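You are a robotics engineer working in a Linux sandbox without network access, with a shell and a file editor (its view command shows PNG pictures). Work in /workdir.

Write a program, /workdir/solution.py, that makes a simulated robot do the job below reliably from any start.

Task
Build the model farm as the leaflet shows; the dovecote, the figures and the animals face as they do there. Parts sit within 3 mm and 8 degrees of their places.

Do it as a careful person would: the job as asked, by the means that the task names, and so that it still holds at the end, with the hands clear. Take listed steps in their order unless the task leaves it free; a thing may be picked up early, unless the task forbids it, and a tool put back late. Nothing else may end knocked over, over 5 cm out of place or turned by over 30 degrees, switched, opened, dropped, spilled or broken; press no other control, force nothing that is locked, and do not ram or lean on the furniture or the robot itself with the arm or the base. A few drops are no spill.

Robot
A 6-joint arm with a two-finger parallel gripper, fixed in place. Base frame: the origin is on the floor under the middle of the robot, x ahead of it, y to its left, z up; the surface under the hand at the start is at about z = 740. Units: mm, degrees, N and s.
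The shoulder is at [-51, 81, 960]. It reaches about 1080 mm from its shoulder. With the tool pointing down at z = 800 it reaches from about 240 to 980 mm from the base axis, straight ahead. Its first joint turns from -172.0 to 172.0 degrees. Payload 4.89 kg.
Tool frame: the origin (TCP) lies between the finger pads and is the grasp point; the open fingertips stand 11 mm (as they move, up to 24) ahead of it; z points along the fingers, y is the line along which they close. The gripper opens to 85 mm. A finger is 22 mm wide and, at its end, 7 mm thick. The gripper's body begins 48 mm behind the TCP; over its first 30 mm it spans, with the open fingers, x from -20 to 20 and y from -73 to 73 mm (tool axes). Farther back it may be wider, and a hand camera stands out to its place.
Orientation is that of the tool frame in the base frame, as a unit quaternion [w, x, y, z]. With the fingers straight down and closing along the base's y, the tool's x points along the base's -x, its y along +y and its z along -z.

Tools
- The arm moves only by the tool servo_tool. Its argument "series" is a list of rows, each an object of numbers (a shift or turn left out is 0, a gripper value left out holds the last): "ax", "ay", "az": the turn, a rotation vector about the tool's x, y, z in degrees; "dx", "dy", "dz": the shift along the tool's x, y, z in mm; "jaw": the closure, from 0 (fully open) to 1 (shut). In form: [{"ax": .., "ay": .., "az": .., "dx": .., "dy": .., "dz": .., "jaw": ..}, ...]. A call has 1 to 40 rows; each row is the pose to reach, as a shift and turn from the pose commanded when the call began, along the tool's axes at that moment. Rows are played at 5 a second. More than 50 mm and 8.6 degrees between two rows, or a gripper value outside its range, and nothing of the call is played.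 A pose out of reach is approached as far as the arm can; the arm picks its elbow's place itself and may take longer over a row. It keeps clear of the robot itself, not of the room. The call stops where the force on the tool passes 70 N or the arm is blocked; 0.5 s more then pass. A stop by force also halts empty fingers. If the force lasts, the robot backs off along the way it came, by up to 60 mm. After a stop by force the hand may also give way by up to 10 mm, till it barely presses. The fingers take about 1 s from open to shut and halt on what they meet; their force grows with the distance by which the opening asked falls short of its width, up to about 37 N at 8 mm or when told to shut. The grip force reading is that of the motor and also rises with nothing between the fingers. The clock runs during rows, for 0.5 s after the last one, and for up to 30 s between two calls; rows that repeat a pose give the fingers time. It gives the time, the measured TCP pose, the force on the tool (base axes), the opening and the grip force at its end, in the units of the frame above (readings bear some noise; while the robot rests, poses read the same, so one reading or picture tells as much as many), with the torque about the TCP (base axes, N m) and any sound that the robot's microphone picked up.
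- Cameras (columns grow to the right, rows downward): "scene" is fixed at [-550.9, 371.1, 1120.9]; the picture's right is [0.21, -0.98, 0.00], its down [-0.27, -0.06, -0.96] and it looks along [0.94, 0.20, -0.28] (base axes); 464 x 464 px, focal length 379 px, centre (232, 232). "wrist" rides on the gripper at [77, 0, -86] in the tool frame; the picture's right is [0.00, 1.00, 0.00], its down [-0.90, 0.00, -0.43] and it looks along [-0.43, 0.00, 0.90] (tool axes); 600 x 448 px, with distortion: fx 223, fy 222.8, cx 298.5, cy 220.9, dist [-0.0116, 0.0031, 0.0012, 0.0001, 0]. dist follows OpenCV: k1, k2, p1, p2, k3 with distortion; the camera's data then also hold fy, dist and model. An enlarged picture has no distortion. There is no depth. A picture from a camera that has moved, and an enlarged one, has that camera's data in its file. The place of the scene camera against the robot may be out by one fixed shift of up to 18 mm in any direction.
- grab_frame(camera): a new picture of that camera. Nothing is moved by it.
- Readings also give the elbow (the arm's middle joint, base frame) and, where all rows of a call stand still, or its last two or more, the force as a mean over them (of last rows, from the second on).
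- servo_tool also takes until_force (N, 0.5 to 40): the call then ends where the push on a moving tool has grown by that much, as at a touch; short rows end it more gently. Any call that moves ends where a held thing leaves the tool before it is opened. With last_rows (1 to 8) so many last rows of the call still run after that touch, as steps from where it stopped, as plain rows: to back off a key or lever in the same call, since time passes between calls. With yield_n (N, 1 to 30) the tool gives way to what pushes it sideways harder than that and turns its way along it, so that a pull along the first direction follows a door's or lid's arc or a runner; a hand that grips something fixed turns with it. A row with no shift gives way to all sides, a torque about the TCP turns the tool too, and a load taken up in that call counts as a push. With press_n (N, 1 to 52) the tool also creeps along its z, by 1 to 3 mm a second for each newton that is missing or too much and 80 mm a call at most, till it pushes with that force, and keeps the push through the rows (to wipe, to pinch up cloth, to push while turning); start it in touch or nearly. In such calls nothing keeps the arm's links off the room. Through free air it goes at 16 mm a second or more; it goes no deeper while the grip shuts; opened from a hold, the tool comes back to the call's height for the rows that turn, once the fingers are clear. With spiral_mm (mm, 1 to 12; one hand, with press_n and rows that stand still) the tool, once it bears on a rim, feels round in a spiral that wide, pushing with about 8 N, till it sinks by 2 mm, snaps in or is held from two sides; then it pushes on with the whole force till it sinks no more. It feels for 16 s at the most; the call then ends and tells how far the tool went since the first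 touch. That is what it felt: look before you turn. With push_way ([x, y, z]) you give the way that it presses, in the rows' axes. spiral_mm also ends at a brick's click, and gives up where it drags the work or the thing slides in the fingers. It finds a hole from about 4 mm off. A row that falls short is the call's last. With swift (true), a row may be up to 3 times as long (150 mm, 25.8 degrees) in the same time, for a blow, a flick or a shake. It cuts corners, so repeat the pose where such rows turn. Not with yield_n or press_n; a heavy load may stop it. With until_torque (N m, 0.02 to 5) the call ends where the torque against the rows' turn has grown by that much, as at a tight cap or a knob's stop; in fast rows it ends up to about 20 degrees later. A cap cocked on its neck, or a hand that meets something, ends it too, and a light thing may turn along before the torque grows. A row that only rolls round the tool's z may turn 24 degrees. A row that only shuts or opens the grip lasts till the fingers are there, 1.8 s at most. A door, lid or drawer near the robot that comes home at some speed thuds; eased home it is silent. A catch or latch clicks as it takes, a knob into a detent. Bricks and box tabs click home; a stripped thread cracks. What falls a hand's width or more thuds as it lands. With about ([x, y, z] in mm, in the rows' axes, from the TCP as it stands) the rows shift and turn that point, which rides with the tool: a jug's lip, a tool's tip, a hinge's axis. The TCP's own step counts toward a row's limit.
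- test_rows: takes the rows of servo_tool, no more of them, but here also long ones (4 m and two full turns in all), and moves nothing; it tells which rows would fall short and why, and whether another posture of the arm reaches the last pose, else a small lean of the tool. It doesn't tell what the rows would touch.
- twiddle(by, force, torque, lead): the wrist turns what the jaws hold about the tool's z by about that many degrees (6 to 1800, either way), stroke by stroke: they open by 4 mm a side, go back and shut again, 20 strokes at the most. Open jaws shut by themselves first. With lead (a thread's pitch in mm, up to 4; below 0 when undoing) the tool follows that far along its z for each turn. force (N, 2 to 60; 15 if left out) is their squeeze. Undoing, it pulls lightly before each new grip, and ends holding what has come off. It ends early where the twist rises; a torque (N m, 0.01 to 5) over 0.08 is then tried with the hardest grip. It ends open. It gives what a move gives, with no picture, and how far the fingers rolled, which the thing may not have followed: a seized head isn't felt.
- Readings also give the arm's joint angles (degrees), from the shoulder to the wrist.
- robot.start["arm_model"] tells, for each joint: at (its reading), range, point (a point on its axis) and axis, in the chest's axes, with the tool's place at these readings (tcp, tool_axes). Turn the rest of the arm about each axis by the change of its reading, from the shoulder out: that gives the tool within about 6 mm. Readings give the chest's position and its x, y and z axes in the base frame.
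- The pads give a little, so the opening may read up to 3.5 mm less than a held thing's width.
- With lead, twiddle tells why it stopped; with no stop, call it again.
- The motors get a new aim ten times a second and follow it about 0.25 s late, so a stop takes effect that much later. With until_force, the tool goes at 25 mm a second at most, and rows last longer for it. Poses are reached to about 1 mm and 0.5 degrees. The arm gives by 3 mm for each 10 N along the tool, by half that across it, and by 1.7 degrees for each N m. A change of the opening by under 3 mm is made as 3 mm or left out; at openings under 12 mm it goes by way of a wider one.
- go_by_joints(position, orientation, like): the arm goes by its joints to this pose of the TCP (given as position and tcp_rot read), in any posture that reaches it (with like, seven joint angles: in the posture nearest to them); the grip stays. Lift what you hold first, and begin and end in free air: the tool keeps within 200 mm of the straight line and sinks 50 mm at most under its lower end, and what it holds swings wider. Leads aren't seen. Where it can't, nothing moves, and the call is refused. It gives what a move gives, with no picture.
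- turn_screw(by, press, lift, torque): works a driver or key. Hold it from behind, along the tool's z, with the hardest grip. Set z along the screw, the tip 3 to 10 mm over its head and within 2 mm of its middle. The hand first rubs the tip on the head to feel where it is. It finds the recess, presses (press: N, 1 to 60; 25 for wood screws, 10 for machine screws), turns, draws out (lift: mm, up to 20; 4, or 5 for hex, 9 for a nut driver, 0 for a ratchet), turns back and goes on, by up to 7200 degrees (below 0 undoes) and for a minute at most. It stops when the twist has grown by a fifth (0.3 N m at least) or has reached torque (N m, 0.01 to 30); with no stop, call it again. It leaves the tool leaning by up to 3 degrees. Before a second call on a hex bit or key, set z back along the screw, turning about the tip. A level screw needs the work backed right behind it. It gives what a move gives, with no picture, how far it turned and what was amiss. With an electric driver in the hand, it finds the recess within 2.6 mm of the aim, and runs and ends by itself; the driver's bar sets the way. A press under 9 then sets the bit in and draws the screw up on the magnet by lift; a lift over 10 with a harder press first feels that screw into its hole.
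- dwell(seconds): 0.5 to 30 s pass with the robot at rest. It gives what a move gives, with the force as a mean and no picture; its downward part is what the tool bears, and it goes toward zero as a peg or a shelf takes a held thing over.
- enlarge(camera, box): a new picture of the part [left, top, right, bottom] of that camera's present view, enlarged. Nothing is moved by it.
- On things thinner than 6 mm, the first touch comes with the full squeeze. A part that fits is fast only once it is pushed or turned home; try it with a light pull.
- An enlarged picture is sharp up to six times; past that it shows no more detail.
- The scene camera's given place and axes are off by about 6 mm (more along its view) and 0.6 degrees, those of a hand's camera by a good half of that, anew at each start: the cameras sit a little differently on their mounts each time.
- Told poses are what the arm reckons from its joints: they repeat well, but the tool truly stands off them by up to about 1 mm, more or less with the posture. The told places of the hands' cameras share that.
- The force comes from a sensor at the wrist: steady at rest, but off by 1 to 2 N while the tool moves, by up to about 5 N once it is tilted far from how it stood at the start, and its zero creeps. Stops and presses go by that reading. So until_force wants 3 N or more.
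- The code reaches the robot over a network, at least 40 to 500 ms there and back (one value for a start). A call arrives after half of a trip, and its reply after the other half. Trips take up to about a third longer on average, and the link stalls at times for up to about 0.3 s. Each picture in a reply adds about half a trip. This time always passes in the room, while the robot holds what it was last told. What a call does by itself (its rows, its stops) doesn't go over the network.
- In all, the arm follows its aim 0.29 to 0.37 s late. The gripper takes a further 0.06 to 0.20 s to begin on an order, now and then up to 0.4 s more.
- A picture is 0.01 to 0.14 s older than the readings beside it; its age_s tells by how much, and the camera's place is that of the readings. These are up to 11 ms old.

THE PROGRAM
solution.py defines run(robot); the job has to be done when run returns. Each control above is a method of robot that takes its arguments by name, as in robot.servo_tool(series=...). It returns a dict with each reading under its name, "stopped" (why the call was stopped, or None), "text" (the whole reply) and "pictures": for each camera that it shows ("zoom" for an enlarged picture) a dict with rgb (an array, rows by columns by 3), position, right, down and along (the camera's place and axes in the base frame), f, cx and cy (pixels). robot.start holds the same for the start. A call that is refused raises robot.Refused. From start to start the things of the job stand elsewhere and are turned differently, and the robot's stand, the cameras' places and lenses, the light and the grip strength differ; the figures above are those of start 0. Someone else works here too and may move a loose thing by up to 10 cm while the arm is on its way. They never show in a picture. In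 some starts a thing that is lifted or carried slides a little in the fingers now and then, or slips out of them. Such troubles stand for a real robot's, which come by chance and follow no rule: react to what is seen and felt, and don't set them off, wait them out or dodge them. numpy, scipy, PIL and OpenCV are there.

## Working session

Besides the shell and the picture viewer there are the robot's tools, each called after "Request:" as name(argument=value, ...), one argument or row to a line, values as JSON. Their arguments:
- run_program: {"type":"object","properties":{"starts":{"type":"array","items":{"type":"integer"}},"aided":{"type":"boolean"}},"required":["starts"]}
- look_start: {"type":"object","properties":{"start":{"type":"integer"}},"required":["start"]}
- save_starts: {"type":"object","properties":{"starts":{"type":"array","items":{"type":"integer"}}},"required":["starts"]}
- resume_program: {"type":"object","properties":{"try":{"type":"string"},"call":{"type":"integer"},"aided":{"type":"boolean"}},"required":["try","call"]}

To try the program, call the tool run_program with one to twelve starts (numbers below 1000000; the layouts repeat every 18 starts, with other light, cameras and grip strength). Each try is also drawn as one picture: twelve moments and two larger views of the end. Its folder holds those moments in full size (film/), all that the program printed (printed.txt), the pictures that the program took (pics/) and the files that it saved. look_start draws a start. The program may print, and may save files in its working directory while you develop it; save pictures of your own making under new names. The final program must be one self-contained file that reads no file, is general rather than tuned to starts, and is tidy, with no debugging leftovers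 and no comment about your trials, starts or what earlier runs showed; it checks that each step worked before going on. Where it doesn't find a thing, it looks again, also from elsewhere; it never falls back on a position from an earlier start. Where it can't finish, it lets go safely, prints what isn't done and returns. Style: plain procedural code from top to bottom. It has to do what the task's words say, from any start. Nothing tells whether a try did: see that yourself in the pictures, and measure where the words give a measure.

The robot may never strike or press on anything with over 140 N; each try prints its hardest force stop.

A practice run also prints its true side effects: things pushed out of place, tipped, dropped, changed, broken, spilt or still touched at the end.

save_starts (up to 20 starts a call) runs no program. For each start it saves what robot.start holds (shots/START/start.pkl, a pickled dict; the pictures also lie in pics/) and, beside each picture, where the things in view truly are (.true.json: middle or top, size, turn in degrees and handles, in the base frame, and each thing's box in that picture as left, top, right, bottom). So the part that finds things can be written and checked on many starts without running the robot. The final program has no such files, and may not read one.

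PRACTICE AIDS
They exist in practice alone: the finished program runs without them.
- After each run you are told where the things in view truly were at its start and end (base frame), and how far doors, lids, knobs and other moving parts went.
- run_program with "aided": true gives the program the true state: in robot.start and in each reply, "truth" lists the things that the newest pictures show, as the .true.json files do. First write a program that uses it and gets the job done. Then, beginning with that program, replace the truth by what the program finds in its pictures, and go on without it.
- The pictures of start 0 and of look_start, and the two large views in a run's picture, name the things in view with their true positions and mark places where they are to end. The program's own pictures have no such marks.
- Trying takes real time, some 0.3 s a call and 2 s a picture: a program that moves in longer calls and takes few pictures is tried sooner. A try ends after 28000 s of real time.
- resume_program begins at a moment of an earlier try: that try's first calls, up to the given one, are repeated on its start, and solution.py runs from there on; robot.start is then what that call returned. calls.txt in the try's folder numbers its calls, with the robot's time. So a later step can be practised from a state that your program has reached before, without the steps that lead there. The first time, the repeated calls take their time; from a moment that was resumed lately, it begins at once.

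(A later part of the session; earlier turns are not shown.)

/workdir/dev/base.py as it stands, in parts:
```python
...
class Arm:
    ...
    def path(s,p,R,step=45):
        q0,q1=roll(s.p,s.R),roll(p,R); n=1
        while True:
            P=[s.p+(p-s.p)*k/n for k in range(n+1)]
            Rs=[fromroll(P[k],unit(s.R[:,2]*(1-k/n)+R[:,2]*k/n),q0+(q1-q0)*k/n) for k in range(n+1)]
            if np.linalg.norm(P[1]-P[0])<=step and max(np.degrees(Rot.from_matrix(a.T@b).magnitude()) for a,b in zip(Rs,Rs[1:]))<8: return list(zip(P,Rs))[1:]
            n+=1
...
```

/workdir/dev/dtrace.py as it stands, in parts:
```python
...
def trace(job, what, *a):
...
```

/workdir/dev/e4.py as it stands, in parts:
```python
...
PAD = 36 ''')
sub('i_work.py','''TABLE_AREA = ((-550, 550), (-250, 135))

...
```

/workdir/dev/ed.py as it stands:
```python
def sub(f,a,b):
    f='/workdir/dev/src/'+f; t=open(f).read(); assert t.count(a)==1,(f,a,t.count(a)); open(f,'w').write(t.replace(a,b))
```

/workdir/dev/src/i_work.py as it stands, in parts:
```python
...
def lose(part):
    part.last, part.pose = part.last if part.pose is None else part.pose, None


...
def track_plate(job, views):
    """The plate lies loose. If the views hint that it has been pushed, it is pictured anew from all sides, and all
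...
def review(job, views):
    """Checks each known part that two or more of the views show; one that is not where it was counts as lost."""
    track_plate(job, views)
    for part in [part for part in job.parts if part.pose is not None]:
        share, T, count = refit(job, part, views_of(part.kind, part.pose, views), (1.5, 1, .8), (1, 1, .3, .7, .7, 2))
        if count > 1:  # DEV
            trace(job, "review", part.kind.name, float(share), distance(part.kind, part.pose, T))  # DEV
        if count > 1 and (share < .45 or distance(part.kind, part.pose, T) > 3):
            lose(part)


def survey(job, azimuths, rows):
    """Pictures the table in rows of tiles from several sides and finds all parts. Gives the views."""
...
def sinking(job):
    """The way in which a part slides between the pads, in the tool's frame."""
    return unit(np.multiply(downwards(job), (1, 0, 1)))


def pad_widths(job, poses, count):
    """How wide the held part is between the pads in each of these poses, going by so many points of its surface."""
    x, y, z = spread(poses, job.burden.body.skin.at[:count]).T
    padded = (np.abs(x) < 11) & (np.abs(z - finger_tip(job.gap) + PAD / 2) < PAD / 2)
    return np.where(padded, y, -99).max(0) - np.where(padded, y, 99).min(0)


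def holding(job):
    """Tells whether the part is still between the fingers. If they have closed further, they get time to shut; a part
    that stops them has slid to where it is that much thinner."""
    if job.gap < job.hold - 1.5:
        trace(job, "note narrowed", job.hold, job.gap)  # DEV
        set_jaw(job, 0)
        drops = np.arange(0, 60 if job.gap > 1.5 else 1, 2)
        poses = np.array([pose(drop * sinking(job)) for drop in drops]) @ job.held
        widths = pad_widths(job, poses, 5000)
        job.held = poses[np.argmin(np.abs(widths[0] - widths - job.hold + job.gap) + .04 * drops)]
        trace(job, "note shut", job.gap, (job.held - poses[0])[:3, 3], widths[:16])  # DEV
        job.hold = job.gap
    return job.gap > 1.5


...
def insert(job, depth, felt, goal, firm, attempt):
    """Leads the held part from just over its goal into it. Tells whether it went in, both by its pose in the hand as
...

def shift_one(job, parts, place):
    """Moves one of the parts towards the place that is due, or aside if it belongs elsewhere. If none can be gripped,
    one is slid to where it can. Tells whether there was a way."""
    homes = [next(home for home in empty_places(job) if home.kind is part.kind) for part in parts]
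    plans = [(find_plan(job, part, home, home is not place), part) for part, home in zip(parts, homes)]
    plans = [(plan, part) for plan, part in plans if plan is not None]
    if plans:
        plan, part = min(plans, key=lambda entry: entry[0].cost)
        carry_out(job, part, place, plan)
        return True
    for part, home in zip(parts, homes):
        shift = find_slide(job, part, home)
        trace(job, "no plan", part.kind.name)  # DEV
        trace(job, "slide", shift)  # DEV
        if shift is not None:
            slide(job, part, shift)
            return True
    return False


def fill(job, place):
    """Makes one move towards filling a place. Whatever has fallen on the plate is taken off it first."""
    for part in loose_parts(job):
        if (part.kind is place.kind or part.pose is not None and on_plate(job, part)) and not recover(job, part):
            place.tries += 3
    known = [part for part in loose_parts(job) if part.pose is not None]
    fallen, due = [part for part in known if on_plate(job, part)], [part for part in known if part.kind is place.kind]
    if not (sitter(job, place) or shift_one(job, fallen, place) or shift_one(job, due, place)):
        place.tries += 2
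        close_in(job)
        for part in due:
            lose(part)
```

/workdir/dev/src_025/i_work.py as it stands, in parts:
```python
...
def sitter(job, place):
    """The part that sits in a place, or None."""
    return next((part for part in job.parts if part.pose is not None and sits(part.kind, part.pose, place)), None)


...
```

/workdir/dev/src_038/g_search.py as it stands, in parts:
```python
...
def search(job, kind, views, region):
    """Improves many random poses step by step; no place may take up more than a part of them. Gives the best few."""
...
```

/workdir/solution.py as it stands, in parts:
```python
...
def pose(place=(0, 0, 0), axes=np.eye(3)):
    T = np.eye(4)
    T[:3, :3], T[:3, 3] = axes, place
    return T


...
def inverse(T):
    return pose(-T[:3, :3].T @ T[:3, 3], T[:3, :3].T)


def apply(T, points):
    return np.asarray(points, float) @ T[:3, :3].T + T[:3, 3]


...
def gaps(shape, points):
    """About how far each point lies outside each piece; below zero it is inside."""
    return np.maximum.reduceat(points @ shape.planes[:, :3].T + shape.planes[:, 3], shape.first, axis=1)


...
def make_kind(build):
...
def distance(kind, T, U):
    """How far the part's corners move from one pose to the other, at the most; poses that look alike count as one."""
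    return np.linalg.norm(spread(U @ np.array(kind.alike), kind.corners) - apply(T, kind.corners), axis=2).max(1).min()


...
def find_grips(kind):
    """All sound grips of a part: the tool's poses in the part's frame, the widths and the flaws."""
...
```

```bash
cd /workdir/dev; cat src/g_search.py
```

```text
# ------------------------------------------------------------------------------------------------------------ search

# Colours as logarithms against the plate's green: brightness and its spread; then for red and for blue against green
# the mean, its change with brightness and the spread.
COLOURS = [(OCHRE, -.01, .31, .15, -.21, .023, -.11, .56, .057), (TILE, -.23, .40, .43, -.24, .070, .08, .18, .059),
           (WALNUT, -.68, .25, .24, .03, .042, .04, -.10, .080), (WALNUT, -.32, .25, .15, -.27, .027, .18, .31, .045),
           (STONE, .13, .27, .02, -.14, .026, .21, .18, .039), (RECESS, -.15, .35, .04, -.05, .030, .18, .10, .043),
           (BRASS, -.27, .34, .20, -.25, .041, -.23, .60, .199), (LEAF, -.25, .34, -.23, .02, .072, .07, .05, .046),
           (MOSS, -.41, .32, -.01, -.02, .038, .05, .01, .071), (GREY, -.02, .27, .01, -.14, .028, .28, .15, .044),
           (WHITE, .24, .27, -.01, -.19, .041, .26, .20, .054), (BLACK, -.60, .35, 0, 0, .052, .26, .01, .079),
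           (BLUE, .02, .24, -.24, .09, .087, .49, -.08, .082), (RED, -.30, .37, .56, -.41, .157, .20, .11, .080),
           (CLOAK, -.42, .32, .17, -.04, .032, .14, .04, .046), (STRAW, .13, .25, .09, -.23, .037, .10, .27, .071),
           (LILAC, .22, .20, .02, -.19, .042, .56, -.34, .122), (GRASS, -.01, .15, 0, 0, .020, 0, .13, .030),
           (WOOD, -.09, .21, .17, -.21, .030, .06, .19, .060), (WOOD, -.42, .18, .20, -.09, .026, .01, -.04, .053)]
BLANK = 64 ** 3
WEIGHTS = np.array([.2, 1])  # of colours and edges


def colour_table(views):
    """For each material and colour code: the log odds that the colour shows this material and not the bare ground."""
    lawn = np.array([(x, y, PLATE_TOP) for x in range(-145, 145, 10) for y in (-80, -35, -22)])
    pixels = [project(view, lawn) for view in views]
    green = np.median(np.vstack([sample(view.rgb, p[None])[0][in_frame(view, p)] for view, p in zip(views, pixels)]), 0)
    r, g, b = np.log((np.indices((64, 64, 64)).reshape(3, -1).T * 4 + 42) / (green + 40)).T
    likely = np.zeros((WOOD + 1, BLANK), np.float32)
    for material, bright, spread0, red, slope1, spread1, blue, slope2, spread2 in COLOURS:
        light = (r + g + b) / 3 - bright
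        misfit = ((light / spread0) ** 2 + ((r - g - red - slope1 * light) / spread1) ** 2
                  + ((b - g - blue - slope2 * light) / spread2) ** 2)
        likely[material] += (1 + misfit / 6) ** -4.5 / (spread0 * spread1 * spread2)
    return np.pad(np.clip(np.log(likely / (.5 * likely[WOOD] + .3 * likely[GRASS] + 4)), -2, 2), ((0, 0), (0, 1)))


def obstacles(job, without=None):
    """All known things but one part, as in_sight() takes them."""
    return [(job.furniture, np.eye(4), -.1)] + [(part.kind.shape, part.pose, .5) for part in job.parts
                                                if part is not without and part.pose is not None]


def stroke(direction, half):
    """A small picture of a line through its middle."""
    x, y = np.meshgrid(*[np.arange(-half, half + 1)] * 2)
    across, along = y * np.cos(direction) - x * np.sin(direction), x * np.cos(direction) + y * np.sin(direction)
    return (np.maximum(1 - np.abs(across), 0) * (np.abs(along) <= half + .3)).astype(np.float32)


def edge_maps(rgb):
    """For eight directions: each pixel's distance from a crisp edge that runs that way. Also the edges' density."""
    logs = np.log(rgb + np.float32(45))
    ways = np.arange(8, dtype=np.float32) * np.pi / 8
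    slopes = []
    for blur in (1.1, 3.5):
        dx, dy = (cv2.Sobel(cv2.GaussianBlur(logs, (0, 0), blur), -1, 1 - k, k) / 8 for k in (0, 1))
        across = [cv2.filter2D(dy * np.cos(a) - dx * np.sin(a), -1, stroke(a, 3) / stroke(a, 3).sum()) for a in ways]
        slopes.append(np.sqrt([cv2.transform(slope ** 2, np.ones((1, 3))) for slope in across]))
    fine, coarse = slopes
    crisp = (fine - coarse > max(.007, 4 * np.percentile(fine[:, ::5, ::5], 25))) & (fine > .85 * fine.max(0))
    edges = crisp & [slope >= cv2.dilate(slope, np.uint8(stroke(a + np.pi / 2, 2) > .4))
                     for a, slope in zip(ways, fine)]
    maps = np.array([cv2.distanceTransform(np.uint8(~edge), cv2.DIST_L2, 3) for edge in edges])
    return np.minimum(maps * 4, 255).astype(np.uint8), cv2.GaussianBlur(np.float32(np.any(edges, 0)), (0, 0), 7)


def prepare(job, views, covers):
    """Gives each view its edge maps and a colour code for each pixel. The furniture's edges are left blank, and so is
    what the hand or one of the covers may fill."""
    for view in views:
        if view.edges is None:
            view.edges, view.density = edge_maps(view.rgb)
        r, g, b = (cv2.GaussianBlur(view.rgb, (0, 0), .8) >> 2).astype(np.int32).transpose(2, 0, 1)
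        view.codes = np.ascontiguousarray(r << 12 | g << 6 | b)
        blank = np.zeros(r.shape, np.uint8)
        blank.put(pixel_numbers(view, project(view, job.seams)), 1)
        for shape, T, _ in covers + view.hand + [job.leaflet]:
            for corners in shape.corners:
                pixels = np.clip(project(view, apply(T, corners)), -9999, 9999).round().astype(np.int32)
                cv2.fillConvexPoly(blank, cv2.convexHull(pixels), 1)
        view.codes[cv2.dilate(blank, np.ones((5, 5), np.uint8)) > 0] = BLANK
        view.codes[[0, -1]] = view.codes[:, [0, -1]] = BLANK


def pixel_numbers(view, pixels):
    pixels = np.clip(pixels + .5, 0, view.size - 1).astype(np.int32)
    return pixels[..., 1] * view.size[0] + pixels[..., 0]


def likeness(job, kind, poses, views, count=SPOTS, reach=2.):
    """For each pose: the mean log odds of the colours where the part would show in the prepared views, and the share
    of its edges that have an edge within reach."""
    skin, rim = kind.shape.skin, kind.shape.rim
    middles = spread(poses, kind.centre[None])[:, 0]
    totals, weights = np.zeros((2, len(poses))), np.full((2, len(poses)), .03 * count)
    for view in views:
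        near = np.flatnonzero(in_frame(view, project(view, middles)))
        sights = (np.einsum("pji,pj->pi", poses[near, :3, :3], view.eye - middles[near]) @ SIGHTS.T).argmax(1)
        points = spread(poses[near], skin.at[:count])
        weight = kind.showing[sights, :count] * (points[..., 2] > job.ground.take(cells(points)) - 1)
        codes = view.codes.take(pixel_numbers(view, project(view, points)))
        totals[0, near] += (weight * job.colours[skin.material[:count], codes]).sum(1)
        weights[0, near] += weight.sum(1)
        lines = kind.lines[sights, :count]
        pixels = project(view, spread(poses[near], rim.at[lines]))
        along = project(view, spread(poses[near], (rim.at + rim.way)[lines])) - pixels
        numbers = pixel_numbers(view, pixels)
        ways = np.rint(np.arctan2(along[..., 1], along[..., 0]) * 8 / np.pi).astype(np.int32) % 8
        scale = view.f / np.linalg.norm(middles[near] - view.eye, axis=1, keepdims=True)
        misses = view.edges.take(ways * view.codes.size + numbers) / (4 * reach * scale)
        weight = np.where(view.codes.take(numbers) == BLANK, 0, 1)
        totals[1, near] += (weight / (1 + misses ** 2)).sum(1)
        weights[1, near] += .25 * count + .75 * weight.sum(1)
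    return totals / weights


def views_of(kind, T, views):
    return [view for view in views if in_frame(view, project(view, apply(T, kind.centre)), 5)]


def judge(job, kind, T, views, others, **options):
    """Fits a pose to the prepared views. Gives a merit from edges and colours, and the pose."""
    views = views_of(kind, T, views)
    T, shares = fit_pose(kind.shape, T, views, others, **options)
    if np.isnan(shares).all():
        return -1., T
    return np.nanmean(shares) + .2 * likeness(job, kind, T[None], views)[0, 0] - .3 * (np.isfinite(shares).sum() < 2), T


def levelled(kind, T):
    """The pose, turned about the part's centre till it has a face to lie on at the bottom."""
    middle = apply(T, kind.centre)
    return pose(middle) @ turn_onto(min(kind.lies @ T[:3, :3].T, key=lambda way: way[2]), -Z) @ pose(-middle) @ T


def settle(job, kind, fit, views, others):
    """Lays a fitted pose level if it nearly is and the views agree."""
    merit, T = fit[0], levelled(kind, fit[1])
    tilt = np.linalg.norm(turn_vector(T @ inverse(fit[1])))
    if tilt > (24 if kind.build is finial else 12):
        return fit
    sink = headroom([job.heights], T[None], kind.cloud)[0, 0]
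    level = judge(job, kind, raised(T, -sink) if abs(sink) < 5 else T, views, others,
                  reaches=(2, 1.2, .8), slack=(3, 3, .05 if abs(sink) < 5 else 1, .01, .01, 5))
    return level if level[0] > merit - (.15 if tilt < 3 else .07) else fit


def marks_seen(kind, T, view, others):
    """How many more of a part's one-sided marks are found than missed. Those on its other edges tell nothing."""
    rim, chosen = kind.shape.rim, outline(kind.shape, T, view, others + view.hand, 1500)[0]
    marked = kind.marks[chosen]
    if marked.sum() < 4 or marked.all():
        return 0
    pixels, normals, scale = edge_frames(view, apply(T, rim.at[chosen]), rim.way[chosen] @ T[:3, :3].T)
    offset, contrast = find_edges(view, pixels, normals, max(1.5, 1.2 * scale.mean()))
    found = (np.abs(offset) < np.maximum(1, .6 * scale)) * np.clip(contrast / .06 - .15, 0, 1)
    return (found - .4)[marked & (cdist(pixels, pixels[~marked]).min(1) > np.maximum(2, 1.3 * scale))].sum()


def true_facing(kind, T, views, others):
    """Of the quarter turns of a pose, the one that the part's one-sided marks bear out best."""
    if len(kind.alike) > 1:
        return T
    poses = [T @ turn(Z, yaw) for yaw in (0, 90, 180, 270)]
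    merits = [sum(marks_seen(kind, U, view, others) for view in views) for U in poses]
    return poses[np.argmax(np.add(merits, (8, 0, 0, 0)))]


def lower(job, kind, poses):
    """Lets each pose down till the part touches what lies below."""
    poses[:, 2, 3] -= headroom([job.heights], poses, kind.cloud[:len(kind.corners) + 70])[0]
    return poses


def tumble(kind, count):
    """Random ways in which the part may lie, some of them leaning."""
    leans = RANDOM.normal(size=(count, 3)) * (14, 14, 0) * (RANDOM.random((count, 1)) < .35)
    yaws = RANDOM.uniform(0, 360, (count, 1)) * Z
    poses = np.array([turn_onto(down, -Z) for down in kind.lies])
    poses = poses[RANDOM.integers(len(poses), size=count) * (RANDOM.random(count) < .8)]
    poses[:, :3, :3] = matrices(leans) @ matrices(yaws) @ poses[:, :3, :3]
    return poses


def scatter(job, kind, views, region, count):
    """Random resting poses that put some spot of the part where the views show edges and its colour."""
    x, y = (a.ravel() for a in np.meshgrid(*[np.arange(low, high, 5.) for low, high in region]))
    ground = np.c_[x, y, job.heights.take(cells(np.c_[x, y]))]
    points = np.vstack([ground + Z * height for height in (6, 18, 36)])
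    spots = RANDOM.integers(SPOTS, size=count)
    materials, numbers = np.unique(kind.shape.skin.material[spots], return_inverse=True)
    total, seen = np.zeros((len(materials), len(points))), np.ones(len(points))
    for view in views:
        pixels = pixel_numbers(view, project(view, points))
        shown = np.flatnonzero(view.codes.take(pixels) != BLANK)
        total[:, shown] += (job.colours[materials[:, None], view.codes.take(pixels[shown])]
                            + 20 * np.minimum(view.density.take(pixels[shown]), .1) - 1)
        seen[shown] += 1
    poses = tumble(kind, count)
    poses[:, :3, 3] = -np.einsum("pij,pj->pi", poses[:, :3, :3], kind.shape.skin.at[spots])
    for number, chance in enumerate(np.exp(2.5 * (total + 1) / seen) * (seen > 1) + 1e-9):
        poses[numbers == number, :3, 3] += RANDOM.choice(points, (numbers == number).sum(), p=chance / chance.sum())
    return lower(job, kind, poses)


def jiggle(kind, poses, size):
    """Random changes of the poses: mostly small, now and then a quarter or half turn or a wholly new way to lie."""
    count = len(poses)
    sizes = size * RANDOM.choice((.3, .6, 1), (count, 1))
    levers = np.maximum(np.ptp(kind.corners, axis=0)[[[1, 0, 0], [2, 2, 1]]].max(0) / 2, 12)
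    turns = RANDOM.normal(size=(count, 3)) * sizes * 50 / levers
    turns = np.einsum("pij,pj->pi", poses[:, :3, :3], turns)
    turns[RANDOM.random(count) < .5, :2] = 0
    axes = np.eye(3)[RANDOM.integers(3, size=count)]
    flips = axes * RANDOM.choice((0, 90, 180, 270), (count, 1), p=(.85, .04, .07, .04))
    moved = poses.copy()
    moved[:, :3, :3] = matrices(turns) @ poses[:, :3, :3] @ matrices(flips)
    fresh = RANDOM.random(count) < size / 30
    moved[fresh, :3, :3] = tumble(kind, fresh.sum())[:, :3, :3]
    moved[:, :3, 3] += (poses - moved)[:, :3, :3] @ kind.shape.middle + RANDOM.normal(size=(count, 3)) * sizes
    return moved


def distance(kind, T, U):
    """How far the part's corners move from one pose to the other, at the most; poses that look alike count as one."""
    return np.linalg.norm(spread(U @ np.array(kind.alike), kind.corners) - apply(T, kind.corners), axis=2).max(1).min()


def distinct(kind, poses, merits):
    """The five best poses that differ from each other."""
    best = []
    for T in poses[np.argsort(-merits)[:300]]:
        if len(best) < 5 and all(distance(kind, T, U) > 6 for U in best):
            best.append(T)
    return best


def search(job, kind, views, region):
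    """Improves many random poses step by step; no place may take up more than a part of them. Gives the best few."""
    def rate(poses, count, reach):
        on_leaflet = job.ground.take(cells(spread(poses, kind.centre[None])[:, 0])) > 35
        return WEIGHTS @ likeness(job, kind, poses, views, count, reach) - on_leaflet

    poses = scatter(job, kind, views, region, 15000)
    merits = rate(poses, 30, 5)
    for keep, count, size, rounds in ((900, 30, 8, 3), (380, 45, 5, 4), (170, 80, 3, 5), (80, 150, 1.6, 5)):
        poses = poses[np.argsort(-merits)[:3000]]
        middles = spread(poses, kind.shape.middle[None])[:, 0]
        rivals = np.tril(cdist(middles, middles) < 35, -1).sum(1)
        poses = poses[rivals < keep / 4][:keep]
        for _ in range(rounds):
            tries = np.vstack([poses, lower(job, kind, jiggle(kind, np.tile(poses, (6, 1, 1)), size))])
            merits = rate(tries, count, .8 + size * .4).reshape(7, -1)
            poses, merits = tries[merits.argmax(0) * len(poses) + np.arange(len(poses))], merits.max(0)
    return distinct(kind, poses, merits)


def sits(kind, T, place):
    """Tells whether a part at this pose is in a place. The canopy may lean there."""
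    return kind is place.kind and distance(kind, T, place.pose) < (10 if kind.build is canopy else 4.5)


def sitter(job, place):
    """The part that sits in a place, or None."""
    return next((part for part in job.parts if part.pose is not None and sits(part.kind, part.pose, place)), None)


def overlaps(job, part, T):
    """Tells whether the part at this pose would be inside another part, by more than its tenon. In its place it may be
    inside the parts that it bears."""
    if any(place.tries and sits(part.kind, T, place) and sitter(job, place) is None for place in job.places):
        return False
    points = part.kind.shape.skin.at[:200]
    points = apply(T, points[points[:, 2] > part.kind.depth])
    return any((gaps(shape, apply(inverse(U), points)).min(1) < -1.5).mean() > .06
               or np.linalg.norm(apply(U, shape.middle) - apply(T, part.kind.shape.middle)) < 6
               for shape, U, _ in obstacles(job, part)[1:] if np.linalg.norm(U[:3, 3] - T[:3, 3]) < 170)


def borne(job, kind, T):
    """Tells whether the part at this pose touches known things on all sides of its centre, and so can rest there."""
    points = apply(T, kind.cloud)
    touching = (points - apply(T, kind.centre))[points[:, 2] < job.wide[1].take(cells(points)) + 3]
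    ways = np.array([apply(turn(Z, heading), X) for heading in range(0, 360, 30)])
    return len(touching) > 0 and (touching @ ways.T).max(0).min() > -8


def choose(job, part, guesses, views, least, **options):
    """Gives the part the best of the guessed poses, if the views bear it out. Gives the best one's merit and pose.

    A place that the part may have been set into needs less proof, a pose in which nothing known bears it needs more.
    """
    others = obstacles(job, part)
    fits = [judge(job, part.kind, T, views, others, **options) for T in guesses]
    fits = sorted([fit for fit in fits if not overlaps(job, part, fit[1])],
                  key=lambda fit: -fit[0] - .15 * borne(job, part.kind, fit[1]))
    trace(job, "choose", part.kind.name, *[f"{m:.2f}{'' if borne(job, part.kind, T) else 'F'} {T[:3, 3].round()} t{angle(T[:3, 2], Z):.0f} y{np.degrees(np.arctan2(T[1, 0], T[0, 0])):.0f};" for m, T in fits])  # DEV
    merit, T = fits[0] if fits else (-1, np.eye(4))
    if any(place.tries and sits(part.kind, T, place) for place in job.places):
        least = min(least, .58)
    elif not borne(job, part.kind, T):
        least = .95
    if merit > least:
        part.pose = true_facing(part.kind, settle(job, part.kind, fits[0], views, others)[1], views, others)
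    return merit, T


def usual_poses(job, kind):
    """A part's poses in its slots, and in each place where it may have been set: fully home, or cocked on the rim."""
    yaws, mouth = range(0, 360, 90)[:4 // len(kind.alike) + 1], pose(kind.depth * Z)
    seats = kind.play + [raised(mouth @ turn(axis, 13) @ inverse(mouth), 5) for axis in (X, -X, Y, -Y)]
    return ([pose((*slot, 0)) @ turn(Z, yaw) for slot in kind.slots for yaw in yaws]
            + [place.pose @ T for place in job.places if place.kind is kind and place.tries for T in seats])


def find_parts(job, views, region, least=.68):
    """Looks for all lost parts in the views, large ones first: in their slots and places, then where they were last
    and anywhere in the region. There, a find with a middling merit is noted as a hint, to be looked at closely."""
    lost = sorted([part for part in job.parts if part.pose is None], key=lambda part: -len(part.kind.shape.skin.at))
    map_heights(job)
    prepare(job, views, [])
    for part in lost:
        part.hint = None
        usual = np.reshape([T for T in usual_poses(job, part.kind) if not overlaps(job, part, T)], (-1, 4, 4))
        usual = usual[np.argsort(-WEIGHTS @ likeness(job, part.kind, usual, views))[:5]]
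        choose(job, part, usual, views, least + .02, reaches=(3, 2, 1.2, .8), slack=(2, 2, .3, .7, .7, 2))
    for part in [part for part in lost if part.pose is None]:
        map_heights(job)
        prepare(job, views, obstacles(job)[1:])
        guesses = search(job, part.kind, views, region) + ([] if part.last is None else [part.last])
        merit, T = choose(job, part, guesses, views, least, reaches=(3, 2, 1.2, .8))
        part.hint = T if .45 < merit < 1 and borne(job, part.kind, T) else None
    map_heights(job)
```

```bash
cd /workdir/dev; cat > /tmp/e2.py <<'EOF'
import sys; sys.path.insert(0, '/workdir/dev')
from ed import sub
sub('i_work.py', '''        drops = np.arange(0, 60 if job.gap > 1.5 else 1, 2)
''', '''        drops = np.arange(0, 60, 2)
''')
sub('i_work.py', '''    """Checks each known part that two or more of the views show; one that is not where it was counts as lost."""
    track_plate(job, views)
    for part in [part for part in job.parts if part.pose is not None]:
''', '''    """Checks each known part that two or more of the views show, from the last step back; one that is not where it
    was counts as lost. The barn's roof in its place vouches for the parts that it covers."""
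    track_plate(job, views)
    for part in [part for part in job.parts[::-1] if part.pose is not None]:
''')
sub('i_work.py', '''        if count > 1 and (share < .45 or distance(part.kind, part.pose, T) > 3):
            lose(part)
''', '''        if count > 1 and (share < .45 or distance(part.kind, part.pose, T) > 3):
            lose(part)
        elif part.kind.build is barn_roof and any(part is sitter(job, place) for place in job.places):
            break
''')
sub('i_work.py', '''def shift_one(job, parts, place):''', '''def blocks(part, place):
    return gaps(place.kind.body, apply(inverse(place.pose) @ part.pose, part.kind.cloud)).min() < 0


def shift_one(job, parts, place):''')
sub('i_work.py', '''    if not (sitter(job, place) or shift_one(job, fallen, place) or shift_one(job, due, place)):
''', '''    free = not any(blocks(part, place) for part in fallen)
    if not (sitter(job, place) or shift_one(job, fallen, place) or free and shift_one(job, due, place)):
''')
EOF
python /tmp/e2.py; python build.py; python lint.py; cat > /tmp/t.py <<'EOF'
import sys; sys.path.insert(0,'/workdir')
import importlib.util, numpy as np
spec = importlib.util.spec_from_file_location('s','/workdir/solution.py'); s = importlib.util.module_from_spec(spec); spec.loader.exec_module(s)
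from types import SimpleNamespace
np.set_printoptions(precision=1, suppress=True, linewidth=200)
for b in (s.cypress, s.finial, s.shepherd, s.flower_seller, s.hen_keeper, s.sheep, s.donkey, s.well, s.post):
    k = s.make_kind(b); g = s.find_grips(k)
    up = np.flatnonzero(g.tools[:,2,2] < -.85)
    up = up[np.argsort(g.flaws[up])][:40:8]
    for n in up:
        job = SimpleNamespace(burden=k, gap=g.widths[n], aim=g.tools[n], held=s.inverse(g.tools[n]))
        drops = np.arange(0,60,2)
        poses = np.array([s.pose(d*s.sinking(job)) for d in drops]) @ job.held
        print(k.name, g.tools[n][:3,3], g.widths[n], s.pad_widths(job, poses, 5000)[:18])
EOF
python /tmp/t.py
```

```text
2218 lines
unused {'run'}
cypress [ 6.   1.6 53.7] 24 [24.  24.  24.  24.  24.  24.  24.  24.  24.  24.  23.8 23.5 23.  22.3 22.  21.3 21.  20.3]
cypress [-5.9  1.6 53.6] 24 [24.  24.  24.  24.  24.  24.  24.  24.  24.  23.9 23.9 23.4 23.  22.4 21.8 21.3 20.8 20.4]
cypress [ 4.4 -4.4 53.7] 24 [24.  24.  24.  24.  24.  24.  24.  24.  24.  24.  23.7 23.3 23.  22.2 21.9 21.5 20.6 20.4]
cypress [-6.8 -6.8 59.6] 24 [24.  24.  24.  24.  24.  24.  23.8 23.4 22.9 22.3 22.  21.1 20.8 20.3 19.8 19.3 18.6 18.4]
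cypress [ 9.3  2.5 59.7] 24 [24.  24.  24.  24.  24.  24.  23.8 23.5 22.7 22.2 22.  21.  20.9 20.3 19.7 19.2 18.8 18.1]
finial [-0.  -0.  32.3] 14 [14.  14.  14.  14.  14.  14.  14.  13.6  3.7  3.6  3.6  3.5  3.5  3.4  3.4  3.4  3.4  1.5]
finial [-3.4 -1.4 31.4] 14 [14.  14.  14.  14.  14.  14.  14.  14.   7.   3.6  3.6  3.5  3.5  3.4  3.4  3.4  3.4  3.3]
finial [ 0.1  0.3 16.9] 14 [14.  14.  14.  14.  14.  14.  14.  14.  14.  14.  14.  14.  14.  14.  14.  13.3  3.5  3.5]
finial [ 3.4 -1.4 31.2] 14 [14.  14.  14.  14.  14.  14.  14.  14.   9.   3.6  3.6  3.6  3.5  3.5  3.4  3.4  3.3  3.3]
finial [-1.4 -3.4 31.4] 14 [14.  14.  14.  14.  14.  14.  14.  14.   5.6  3.6  3.6  3.5  3.5  3.4  3.4  3.4  3.4  3. ]
shepherd [-0.   0.  36.1] 20 [19.8 19.7 19.6 19.5 19.4 19.3 19.2 19.1 19.  19.  18.9 18.8 18.7 18.6 18.5 18.4 18.3 14. ]
shepherd [-0.  -0.  44.2] 19 [19.4 19.3 19.2 19.2 19.  18.9 18.9 18.8 18.7 18.6 18.5 18.4 18.3 17.7 13.9 13.9 13.9 13.9]
shepherd [ 6.6 -4.8 41. ] 19 [19.5 19.5 19.4 19.3 19.2 19.1 19.  18.9 18.8 18.7 18.7 18.6 18.5 18.4 18.1 14.2 13.8 13.8]
shepherd [ 1.4 -4.3 43.9] 19 [19.4 19.3 19.2 19.2 19.  19.  18.9 18.8 18.7 18.6 18.5 18.4 18.3 18.3 13.9 13.9 13.9 13.9]
shepherd [ 1.4  4.3 43.9] 19 [19.4 19.3 19.2 19.2 19.1 18.9 18.9 18.8 18.7 18.6 18.5 18.4 18.4 17.6 13.9 13.9 13.9 13.9]
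flower seller [-0.   0.  36.1] 20 [19.8 19.7 19.6 19.5 19.4 19.3 19.2 19.1 19.1 19.  18.9 18.8 18.7 18.6 18.5 18.4 18.3 14. ]
flower seller [-0.  -0.  44.2] 19 [19.4 19.3 19.2 19.1 19.  19.  18.9 18.8 18.7 18.6 18.5 18.4 18.3 18.  13.9 13.9 13.9 13.9]
flower seller [ 1.4  4.3 43.8] 19 [19.4 19.3 19.2 19.2 19.1 19.  18.9 18.8 18.7 18.6 18.5 18.4 18.3 18.3 13.9 13.9 13.9 13.9]
flower seller [ 2.6  8.  41.6] 19 [19.5 19.4 19.3 19.3 19.2 19.1 19.  18.9 18.8 18.7 18.6 18.5 18.4 18.3 18.3 14.6 13.9 13.9]
flower seller [ 4.6 -0.  41. ] 20 [19.6 19.5 19.4 19.3 19.2 19.2 19.1 19.  18.9 18.8 18.7 18.6 18.6 18.4 18.4 18.3 14.  14. ]
hen keeper [-0.  -0.  36.1] 20 [19.8 19.7 19.6 19.5 19.4 19.3 19.2 19.1 19.1 19.  18.9 18.8 18.7 18.6 18.5 18.4 18.3 14. ]
hen keeper [-0.   0.  44.2] 19 [19.4 19.3 19.2 19.1 19.1 19.  18.9 18.8 18.7 18.6 18.5 18.4 18.3 17.4 14.  14.  14.  14. ]
hen keeper [-1.4 -4.3 43.9] 19 [19.4 19.3 19.2 19.1 19.1 18.9 18.9 18.8 18.7 18.6 18.5 18.4 18.3 16.6 14.  14.  13.9 13.9]
hen keeper [-3.7 -2.7 43.9] 19 [19.4 19.3 19.2 19.1 19.1 19.  18.9 18.8 18.7 18.6 18.5 18.4 18.3 16.9 13.8 13.8 13.8 13.8]
hen keeper [ 3.9  2.8 41.2] 20 [19.6 19.5 19.4 19.3 19.2 19.1 19.1 19.  18.9 18.8 18.7 18.6 18.6 18.4 18.4 17.2 13.8 13.8]
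sheep [ 3.5  0.  37.2] 17 [  17.   17.   17.   17.   17.   17.   17.   17.   17.   17.   17.   17.   17.   17.   17. -198. -198. -198.]
sheep [ 8.6  0.  39. ] 17 [  17.   17.   17.   17.   17.   17.   17.   17.   17.   17.   17.   17.   17.   17.   17. -198. -198. -198.]
sheep [ 1.4  0.  37.3] 17 [  17.8   17.    17.    17.    17.    17.    17.    17.    17.    17.    17.    17.    17.    17.    17.  -198.  -198.  -198. ]
sheep [12.6  0.  42.1] 17 [  17.   17.   17.   17.   17.   17.   17.   17.   17.   17.   17.   17.   17. -198. -198. -198. -198. -198.]
sheep [-0.5  0.   6.7] 18 [18.  18.  18.  18.  18.  18.  18.  18.  18.  18.  18.  18.  18.  18.  18.  17.5 17.  17. ]
donkey [ 8.   0.  36.6] 17 [18. 17. 17. 17. 17. 17. 17. 17. 17. 17. 17. 17. 17. 17. 17. 17. 17. 17.]
donkey [-2.   0.  38.7] 17 [17. 17. 17. 17. 17. 17. 17. 17. 17. 17. 17. 17. 17. 17. 17. 17. 17. 17.]
donkey [-5.   0.  43.9] 17 [  17.   17.   17.   17.   17.   17.   17.   17.   17.   17.   17.   17.   17.   17.   17.   17.   17. -198.]
donkey [-0.3  0.  47. ] 17 [  17.   17.   17.   17.   17.   17.   17.   17.   17.   17.   17.   17.   17.   17.   17. -198. -198. -198.]
donkey [ 1.5  0.  41.8] 17 [17.  17.  17.  17.  17.  17.  17.  17.  17.  17.  17.  17.  17.  17.  17.  17.  17.  15.5]
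well [ 0.   2.6 21.5] 38 [38. 38. 38. 38. 38. 38. 38. 38. 38. 38. 38. 38. 38. 38. 38. 38. 38. 38.]
well [-1.9  0.  23.9] 38 [  38.   38.   38.   38.   38.   38.   38.   38.   38.   38.   38.   38.   38.   38.   38.   38.   38. -198.]
well [ 0.   0.  25.8] 38 [  38.   38.   38.   38.   38.   38.   38.   38.   38.   38.   38.   38.   38.   38.   38. -198. -198. -198.]
well [ 0.  -1.9 23.9] 38 [  38.   38.   38.   38.   38.   38.   38.   38.   38.   38.   38.   38.   38.   38.   38.   38.   38. -198.]
well [ 0.   0.  14.8] 38 [38. 38. 38. 38. 38. 38. 38. 38. 38. 38. 38. 38. 38. 38. 38. 38. 38. 38.]
post [ 0.   3.1 39. ] 14 [14. 14. 14. 14. 14. 14. 14. 14. 14. 14. 14. 14. 14. 14. 14. 14. 14. 14.]
post [ 2.  0. 41.] 14 [14. 14. 14. 14. 14. 14. 14. 14. 14. 14. 14. 14. 14. 14. 14. 14. 14. 14.]
post [-0.   0.  42.3] 14 [14. 14. 14. 14. 14. 14. 14. 14. 14. 14. 14. 14. 14. 14. 14. 14. 14. 14.]
post [ 0.1  0.  33.2] 14 [14. 14. 14. 14. 14. 14. 14. 14. 14. 14. 14. 14. 14. 14. 14. 14. 14. 14.]
post [-0.   0.  50.3] 14 [14. 14. 14. 14. 14. 14. 14. 14. 14. 14. 14. 14. 14. 14. 14. 14. 14. 14.]
```

```bash
cd /workdir/dev; cat > /tmp/g.py <<'EOF'
import glob, re, collections, numpy as np
rows=[]
for f in sorted(glob.glob('/workdir/runs/0[23]*_*/trace.txt')):
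    cur=None
    for l in open(f):
        m=re.search(r'gripped (.+?) (True|False) (\d+) ([\d.]+)', l)
        if m:
            cur=[f.split('/')[3], m[1], float(m[4]), []]; rows.append(cur); continue
        if cur and l.startswith('  mv'):
            j=re.search(r"'jaw': (?:np\.\w+\()?([\d.]+)", l)
            if j and float(j[1])>0: cur=None; continue
            cur[3].append(float(re.search(r'gap (-?[\d.]+)', l)[1]))
d=np.array([r[2]-min(r[3]) for r in rows if r[3]])
print(len(d), np.histogram(d,[-5,0,.3,.6,.9,1.2,1.5,2,3,5,100]))
for r in rows:
    if r[3] and r[2]-min(r[3])>.9: print(r[0], r[1], r[2], [round(x,1) for x in r[3]][:22])
EOF
python /tmp/g.py
```

```text
1289 (array([   0, 1176,   22,    7,    2,    0,    2,    4,    1,   75]), array([ -5. ,   0. ,   0.3,   0.6,   0.9,   1.2,   1.5,   2. ,   3. ,
         5. , 100. ]))
021_start0 sheep 33.3 [33.3, 32.7, 32.7, 32.7, 32.7, 32.3]
022_start1806 barn roof 18.0 [18.0, 0.0]
022_start1807 barn roof 17.9 [0.0]
022_start1809 short wall 38.1 [38.1, 38.1, 38.1, 38.1, 38.1, 38.1, 38.1, 38.1, 38.1, 38.1, 38.1, 38.1, 38.1, 38.1, 38.1, 0.0, 0.0]
023_start1807 cypress 20.7 [20.7, 20.7, 19.5, 19.5, 19.5, 19.5, 19.5, 19.5, 19.5, 19.5, 19.5, 19.5, 19.5, 19.5, 19.5, 19.5, 19.5, 19.5, 19.5, 19.5, 19.5, 19.5]
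023_start1815 short wall 40.0 [40.0, 40.0, 38.1, 38.1, 38.1]
024_start1813 cypress 20.8 [20.8, 0.0]
024_start1817 canopy 32.5 [0.0]
025_start2522 canopy 4.4 [4.4, 4.4, 4.4, 4.4, 0.0]
025_start2534 post 13.9 [13.9, 0.0]
026_start3602 short wall 40.0 [40.0, 38.0, 38.0, 38.0, 38.0]
026_start3602 long wall 12.0 [12.0, 12.0, 20.0, 0.0]
026_start3602 long wall 12.0 [12.0, 12.0, 20.0, 0.0]
026_start3602 donkey 16.8 [16.8, 16.8, 24.8, 0.0]
026_start3602 barn roof 17.9 [17.9, 17.9, 26.0, 0.0]
026_start3602 well 38.0 [38.0, 38.0, 46.4, 0.0]
026_start3602 cypress 21.2 [21.2, 21.2, 29.6, 0.0]
026_start3604 short wall 37.8 [37.8, 37.8, 46.0, 0.0]
026_start3604 short wall 37.8 [37.8, 37.8, 46.0, 0.0]
026_start3604 short wall 75.3 [75.3, 75.3, 83.9, 0.0]
026_start3607 beam 17.9 [17.9, 17.9, 26.1, 0.0]
026_start3607 well 37.8 [37.8, 37.8, 45.6, 0.0]
026_start3607 dovecote foot 48.0 [48.0, 48.0, 56.2, 0.0]
026_start3607 cypress 20.7 [20.7, 20.7, 28.9, 0.0]
026_start3611 short wall 12.0 [12.0, 12.0, 20.0, 0.0]
026_start3611 short wall 38.0 [38.0, 38.0, 46.0, 0.0]
026_start3611 short wall 38.0 [38.0, 38.0, 46.0, 0.0]
026_start3611 short wall 38.0 [38.0, 38.0, 46.0, 0.0]
026_start3611 long wall 12.0 [12.0, 12.0, 20.0, 0.0]
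026_start3614 short wall 12.1 [12.1, 12.1, 20.7, 0.0]
026_start3617 well 38.1 [38.1, 38.1, 46.5, 0.0]
026_start3617 well 38.1 [38.1, 38.1, 45.8, 0.0]
026_start3617 dovecote foot 47.9 [47.9, 47.9, 56.0, 0.0]
026_start3617 dovecote foot 47.9 [47.9, 47.9, 56.0, 0.0]
026_start3617 canopy 39.9 [39.9, 0.0]
027_start3602 long wall 12.0 [12.0, 12.0, 20.0, 0.0]
027_start3602 long wall 12.0 [12.0, 12.0, 20.0, 0.0]
027_start3602 post 14.0 [14.0, 14.0, 22.0, 0.0]
027_start3602 post 14.0 [14.0, 14.0, 22.0, 0.0]
027_start3602 barn roof 17.9 [17.9, 17.9, 26.0, 0.0]
027_start3602 barn roof 17.9 [17.9, 17.9, 26.0, 0.0]
027_start3607 beam 17.9 [17.9, 17.9, 26.1, 0.0]
027_start3607 well 37.8 [37.8, 37.8, 45.6, 0.0]
027_start3607 dovecote foot 48.0 [48.0, 48.0, 56.2, 0.0]
027_start3607 cypress 21.1 [21.1, 21.1, 29.2, 0.0]
027_start3607 cypress 24.2 [24.2, 24.2, 32.0, 0.0]
027_start3607 sheep 33.1 [33.1, 33.1, 41.7, 0.0]
027_start3607 sheep 33.1 [33.1, 33.1, 41.3, 0.0]
027_start3607 shepherd 19.1 [19.1, 19.1, 26.9, 0.0]
027_start3607 hen keeper 19.1 [19.1, 19.1, 27.3, 0.0]
027_start3607 hen keeper 19.1 [19.1, 19.1, 26.9, 0.0]
027_start3611 short wall 12.0 [12.0, 12.0, 20.0, 0.0]
027_start3611 long wall 12.0 [12.0, 12.0, 20.0, 0.0]
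027_start3611 long wall 12.0 [12.0, 12.0, 20.0, 0.0]
027_start3614 short wall 12.1 [12.1, 12.1, 20.7, 0.0]
027_start3614 short wall 37.8 [37.8, 37.8, 46.0, 0.0]
027_start3614 beam 17.9 [17.9, 17.9, 26.1, 0.0]
027_start3614 beam 17.9 [17.9, 17.9, 26.1, 0.0]
027_start3614 beam 17.9 [17.9, 17.9, 26.1, 0.0]
027_start3614 well 37.8 [37.8, 37.8, 46.4, 0.0]
027_start3614 well 37.8 [37.8, 37.8, 45.6, 0.0]
027_start3614 well 37.8 [37.8, 37.8, 45.6, 0.0]
027_start3614 canopy 40.2 [40.2, 40.2, 48.8, 0.0]
027_start3619 beam 18.0 [18.0, 18.0, 25.5, 0.0]
027_start3619 canopy 40.0 [40.0, 40.0, 48.8, 0.0]
027_start3619 canopy 22.0 [22.0, 22.0, 30.5, 0.0]
027_start3619 finial 14.0 [14.0, 14.0, 22.0, 0.0]
027_start3621 short wall 12.2 [12.2, 12.2, 20.9, 0.0]
027_start3621 short wall 38.0 [38.0, 38.0, 46.7, 0.0]
027_start3621 post 14.1 [14.1, 14.1, 22.8, 0.0]
027_start3621 post 14.1 [14.1, 14.1, 22.8, 0.0]
027_start3621 post 14.1 [14.1, 14.1, 22.0, 0.0]
027_start3621 dovecote foot 47.9 [47.9, 47.9, 55.9, 0.0]
027_start3621 dovecote loft 47.9 [47.9, 47.9, 55.9, 0.0]
027_start3621 cypress 21.3 [21.3, 21.3, 20.9, 29.6, 0.0]
027_start3621 cypress 21.3 [21.3, 20.1, 20.1, 20.1, 20.1, 20.1, 20.1, 20.1, 20.1, 20.1, 20.1, 20.1, 20.1]
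027_start3621 sheep 33.1 [33.1, 33.1, 41.4, 0.0]
028_start4501 short wall 40.1 [40.1, 37.9, 37.9, 37.9, 37.9, 37.9]
028_start4502 short wall 39.6 [39.6, 39.6, 39.6, 39.6, 37.9]
028_start4505 beam 18.1 [18.1, 0.0]
028_start4505 dovecote loft 48.0 [48.0, 17.2]
030_start4517 canopy 32.5 [0.0]
038_start4505 cypress 21.6 [21.6, 19.6, 19.6, 19.6, 19.6, 19.6, 19.6, 19.6, 19.6, 19.6, 19.6, 19.6, 19.6, 19.6, 19.6]
038_start5414 cypress 15.5 [15.5, 15.5, 15.5, 15.5, 0.0, 0.0]
```

```bash
cd /workdir/dev; sed -i 's/+ \.04 \* drops/+ .08 * drops/' src/i_work.py; python build.py; cat odd.sh
```

```text
2218 lines
#!/bin/bash
python sm.py "$@" | grep -v -P '^\d+ [a-z ]+ c\d+ w\d+ T[\d.]+ g[\d.]+ h[\d.]+( h[\d.]+ s[\d.na]+)? d-?[01]\.\d T(0\.[6-9]\d|1.00)$' | cut -c1-${W:-520}
```

Request:
run_program(
  starts=[5414,5405,4508,4513],
  aided=true,
)

```text
start 5414: the program ran to its end; ended at 1234 s after 527 calls; force stops 0; side effects: none; picture: runs/039_start5414/film.png
truly, at the start (base frame, mm): long barn wall middle [424.0, 686.0, 789.0], turned -45.0 degrees; short barn wall middle [193.0, 663.0, 789.0], turned 162.0 degrees; short barn wall middle [290.0, 714.0, 789.0], turned -45.0 degrees; barn post middle [339.0, 672.0, 788.0], turned -45.0 degrees; barn post middle [375.0, 636.0, 788.0], turned -45.0 degrees; clay donkey middle [152.0, 507.0, 749.0], turned 134.0 degrees; barn beam middle [425.0, 342.0, 758.0], turned -29.0 degrees; barn roof middle [262.0, 566.0, 779.0], turned -45.0 degrees; dovecote foot middle [764.0, 325.0, 782.0], turned -45.0 degrees; dovecote loft middle [597.0, 187.0, 777.0], turned -45.0 degrees; dovecote roof middle [654.0, 124.0, 775.0], turned -45.0 degrees; brass finial middle [522.0, 289.0, 773.0], turned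 170.0 degrees; model cypress middle [884.0, 226.0, 807.0], turned -45.0 degrees; model cypress middle [834.0, 177.0, 807.0], turned -45.0 degrees; model well middle [820.0, 269.0, 768.0], turned -45.0 degrees; well canopy middle [720.0, -44.0, 763.0], turned 68.0 degrees
truly, at the end (base frame, mm): long barn wall middle [559.0, 537.0, 799.0], turned -45.0 degrees; short barn wall middle [578.0, 473.0, 799.0], turned 135.0 degrees; short barn wall middle [495.0, 557.0, 799.0], turned -45.0 degrees; barn post middle [465.0, 527.0, 798.0], turned 45.0 degrees; barn post middle [548.0, 444.0, 798.0], turned -45.0 degrees; clay donkey middle [529.0, 504.0, 790.0], turned -45.0 degrees; barn beam middle [507.0, 485.0, 831.0], turned -45.0 degrees; barn roof middle [534.0, 513.0, 857.0], turned 135.0 degrees; dovecote foot middle [650.0, 410.0, 792.0], turned -45.0 degrees; dovecote loft middle [650.0, 410.0, 839.0], turned -45.0 degrees; dovecote roof middle [650.0, 410.0, 879.0], turned 45.0 degrees; brass finial middle [650.0, 410.0, 912.0], turned 15.0 degrees; model cypress middle [694.0, 381.0, 817.0], turned -135.0 degrees; model cypress middle [625.0, 460.0, 817.0], turned -134.0 degrees; model well middle [563.0, 366.0, 778.0], turned -45.0 degrees; well canopy middle [563.0, 366.0, 808.0], turned 135.0 degrees
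The farm is built.

start 5405: the program ran to its end; ended at 1266 s after 510 calls; force stops 0; side effects: none; picture: runs/039_start5405/film.png
truly, at the start (base frame, mm): long barn wall middle [354.0, 686.0, 789.0], turned -45.0 degrees; short barn wall middle [272.0, 767.0, 789.0], turned -45.0 degrees; short barn wall middle [193.0, 727.0, 789.0], turned -46.0 degrees; barn post middle [269.0, 672.0, 788.0], turned -45.0 degrees; barn post middle [304.0, 636.0, 788.0], turned -45.0 degrees; clay donkey middle [288.0, 529.0, 780.0], turned -3.0 degrees; barn beam middle [359.0, 349.0, 758.0], turned -22.0 degrees; barn roof middle [153.0, 609.0, 779.0], turned 123.0 degrees; dovecote foot middle [693.0, 325.0, 782.0], turned -45.0 degrees; dovecote loft middle [527.0, 187.0, 777.0], turned -45.0 degrees; dovecote roof middle [583.0, 124.0, 775.0], turned -45.0 degrees; brass finial middle [424.0, 265.0, 773.0], turned -24.0 degrees; model cypress middle [813.0, 226.0, 807.0], turned -45.0 degrees; model cypress middle [764.0, 177.0, 807.0], turned -45.0 degrees; model well middle [750.0, 269.0, 768.0], turned -45.0 degrees; well canopy middle [626.0, 14.0, 758.0], turned 162.0 degrees
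truly, at the end (base frame, mm): long barn wall middle [488.0, 538.0, 799.0], turned -45.0 degrees; short barn wall middle [507.0, 474.0, 799.0], turned 135.0 degrees; short barn wall middle [424.0, 557.0, 799.0], turned -45.0 degrees; barn post middle [395.0, 527.0, 798.0], turned -135.0 degrees; barn post middle [478.0, 444.0, 798.0], turned -45.0 degrees; clay donkey middle [457.0, 504.0, 790.0], turned -45.0 degrees; barn beam middle [436.0, 485.0, 831.0], turned -45.0 degrees; barn roof middle [463.0, 513.0, 857.0], turned 135.0 degrees; dovecote foot middle [580.0, 410.0, 792.0], turned -45.0 degrees; dovecote loft middle [581.0, 410.0, 839.0], turned -45.0 degrees; dovecote roof middle [581.0, 410.0, 879.0], turned 135.0 degrees; brass finial middle [581.0, 410.0, 912.0], turned 137.0 degrees; model cypress middle [554.0, 460.0, 817.0], turned -136.0 degrees; model cypress middle [624.0, 381.0, 817.0], turned -135.0 degrees; model well middle [493.0, 366.0, 778.0], turned -45.0 degrees; well canopy middle [494.0, 368.0, 808.0], turned 135.0 degrees
The farm is built.

start 4508: the program ran to its end; ended at 1183 s after 539 calls; force stops 0; side effects: none; picture: runs/039_start4508/film.png
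truly, at the start (base frame, mm): long barn wall middle [459.0, 721.0, 789.0], turned -45.0 degrees; short barn wall middle [261.0, 733.0, 789.0], turned -175.0 degrees; short barn wall middle [278.0, 834.0, 746.0], turned 106.0 degrees; barn post middle [375.0, 707.0, 788.0], turned -45.0 degrees; barn post middle [410.0, 672.0, 788.0], turned -45.0 degrees; clay donkey middle [451.0, 631.0, 780.0], turned -45.0 degrees; barn beam middle [456.0, 378.0, 758.0], turned -32.0 degrees; barn roof middle [327.0, 580.0, 779.0], turned -40.0 degrees; dovecote foot middle [799.0, 361.0, 782.0], turned -45.0 degrees; dovecote loft middle [633.0, 223.0, 777.0], turned -45.0 degrees; dovecote roof middle [689.0, 159.0, 775.0], turned -45.0 degrees; brass finial middle [590.0, 190.0, 773.0], turned 42.0 degrees; model cypress middle [919.0, 262.0, 807.0], turned -45.0 degrees; model cypress middle [870.0, 212.0, 807.0], turned -45.0 degrees; model well middle [856.0, 304.0, 768.0], turned -45.0 degrees; well canopy middle [551.0, 221.0, 759.0], turned -98.0 degrees
truly, at the end (base frame, mm): short barn wall middle [530.0, 592.0, 799.0], turned 135.0 degrees; short barn wall middle [614.0, 509.0, 799.0], turned -45.0 degrees; barn post middle [584.0, 479.0, 798.0], turned -45.0 degrees; barn post middle [500.0, 562.0, 798.0], turned -135.0 degrees; clay donkey middle [563.0, 539.0, 790.0], turned -45.0 degrees; barn beam middle [542.0, 521.0, 831.0], turned -45.0 degrees; barn roof middle [568.0, 548.0, 857.0], turned 135.0 degrees; dovecote foot middle [685.0, 446.0, 792.0], turned -45.0 degrees; dovecote loft middle [685.0, 445.0, 839.0], turned -45.0 degrees; dovecote roof middle [685.0, 445.0, 879.0], turned -45.0 degrees; brass finial middle [684.0, 445.0, 912.0], turned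 111.0 degrees; model cypress middle [730.0, 416.0, 817.0], turned 135.0 degrees; model cypress middle [661.0, 495.0, 817.0], turned -135.0 degrees; model well middle [598.0, 401.0, 778.0], turned -45.0 degrees; well canopy middle [598.0, 401.0, 808.0], turned 135.0 degrees; clay shepherd middle [466.0, 519.0, 796.0], turned -45.0 degrees
The farm is built.

start 4513: the program ran to its end; ended at 1265 s after 529 calls; force stops 0; side effects: none; picture: runs/039_start4513/film.png
truly, at the start (base frame, mm): long barn wall middle [389.0, 721.0, 789.0], turned -45.0 degrees; short barn wall middle [252.0, 656.0, 789.0], turned -45.0 degrees; short barn wall middle [173.0, 711.0, 789.0], turned -96.0 degrees; barn post middle [304.0, 707.0, 788.0], turned -45.0 degrees; barn post middle [339.0, 672.0, 788.0], turned -45.0 degrees; clay donkey middle [318.0, 520.0, 780.0], turned 43.0 degrees; barn beam middle [416.0, 320.0, 758.0], turned 128.0 degrees; barn roof middle [187.0, 564.0, 779.0], turned -50.0 degrees; dovecote foot middle [728.0, 361.0, 782.0], turned -45.0 degrees; dovecote loft middle [562.0, 223.0, 777.0], turned -45.0 degrees; dovecote roof middle [619.0, 159.0, 775.0], turned -45.0 degrees; brass finial middle [279.0, 438.0, 773.0], turned -121.0 degrees; model cypress middle [848.0, 262.0, 807.0], turned -45.0 degrees; model cypress middle [799.0, 212.0, 807.0], turned -45.0 degrees; model well middle [785.0, 304.0, 768.0], turned -45.0 degrees; well canopy middle [676.0, 45.0, 758.0], turned -101.0 degrees
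truly, at the end (base frame, mm): long barn wall middle [523.0, 573.0, 799.0], turned -45.0 degrees; short barn wall middle [542.0, 509.0, 799.0], turned -45.0 degrees; short barn wall middle [459.0, 592.0, 799.0], turned -45.0 degrees; barn post middle [429.0, 563.0, 798.0], turned -135.0 degrees; barn post middle [513.0, 479.0, 798.0], turned 45.0 degrees; clay donkey middle [493.0, 540.0, 790.0], turned -45.0 degrees; barn beam middle [471.0, 521.0, 831.0], turned 135.0 degrees; barn roof middle [498.0, 548.0, 857.0], turned -45.0 degrees; dovecote foot middle [614.0, 446.0, 792.0], turned -45.0 degrees; dovecote loft middle [615.0, 445.0, 839.0], turned -45.0 degrees; dovecote roof middle [614.0, 445.0, 879.0], turned -135.0 degrees; brass finial middle [614.0, 445.0, 912.0], turned 12.0 degrees; model cypress middle [589.0, 495.0, 817.0], turned -135.0 degrees; model cypress middle [659.0, 416.0, 817.0], turned 43.0 degrees; model well middle [528.0, 401.0, 778.0], turned -45.0 degrees; well canopy middle [528.0, 401.0, 808.0], turned 134.0 degrees
The farm is built.
```

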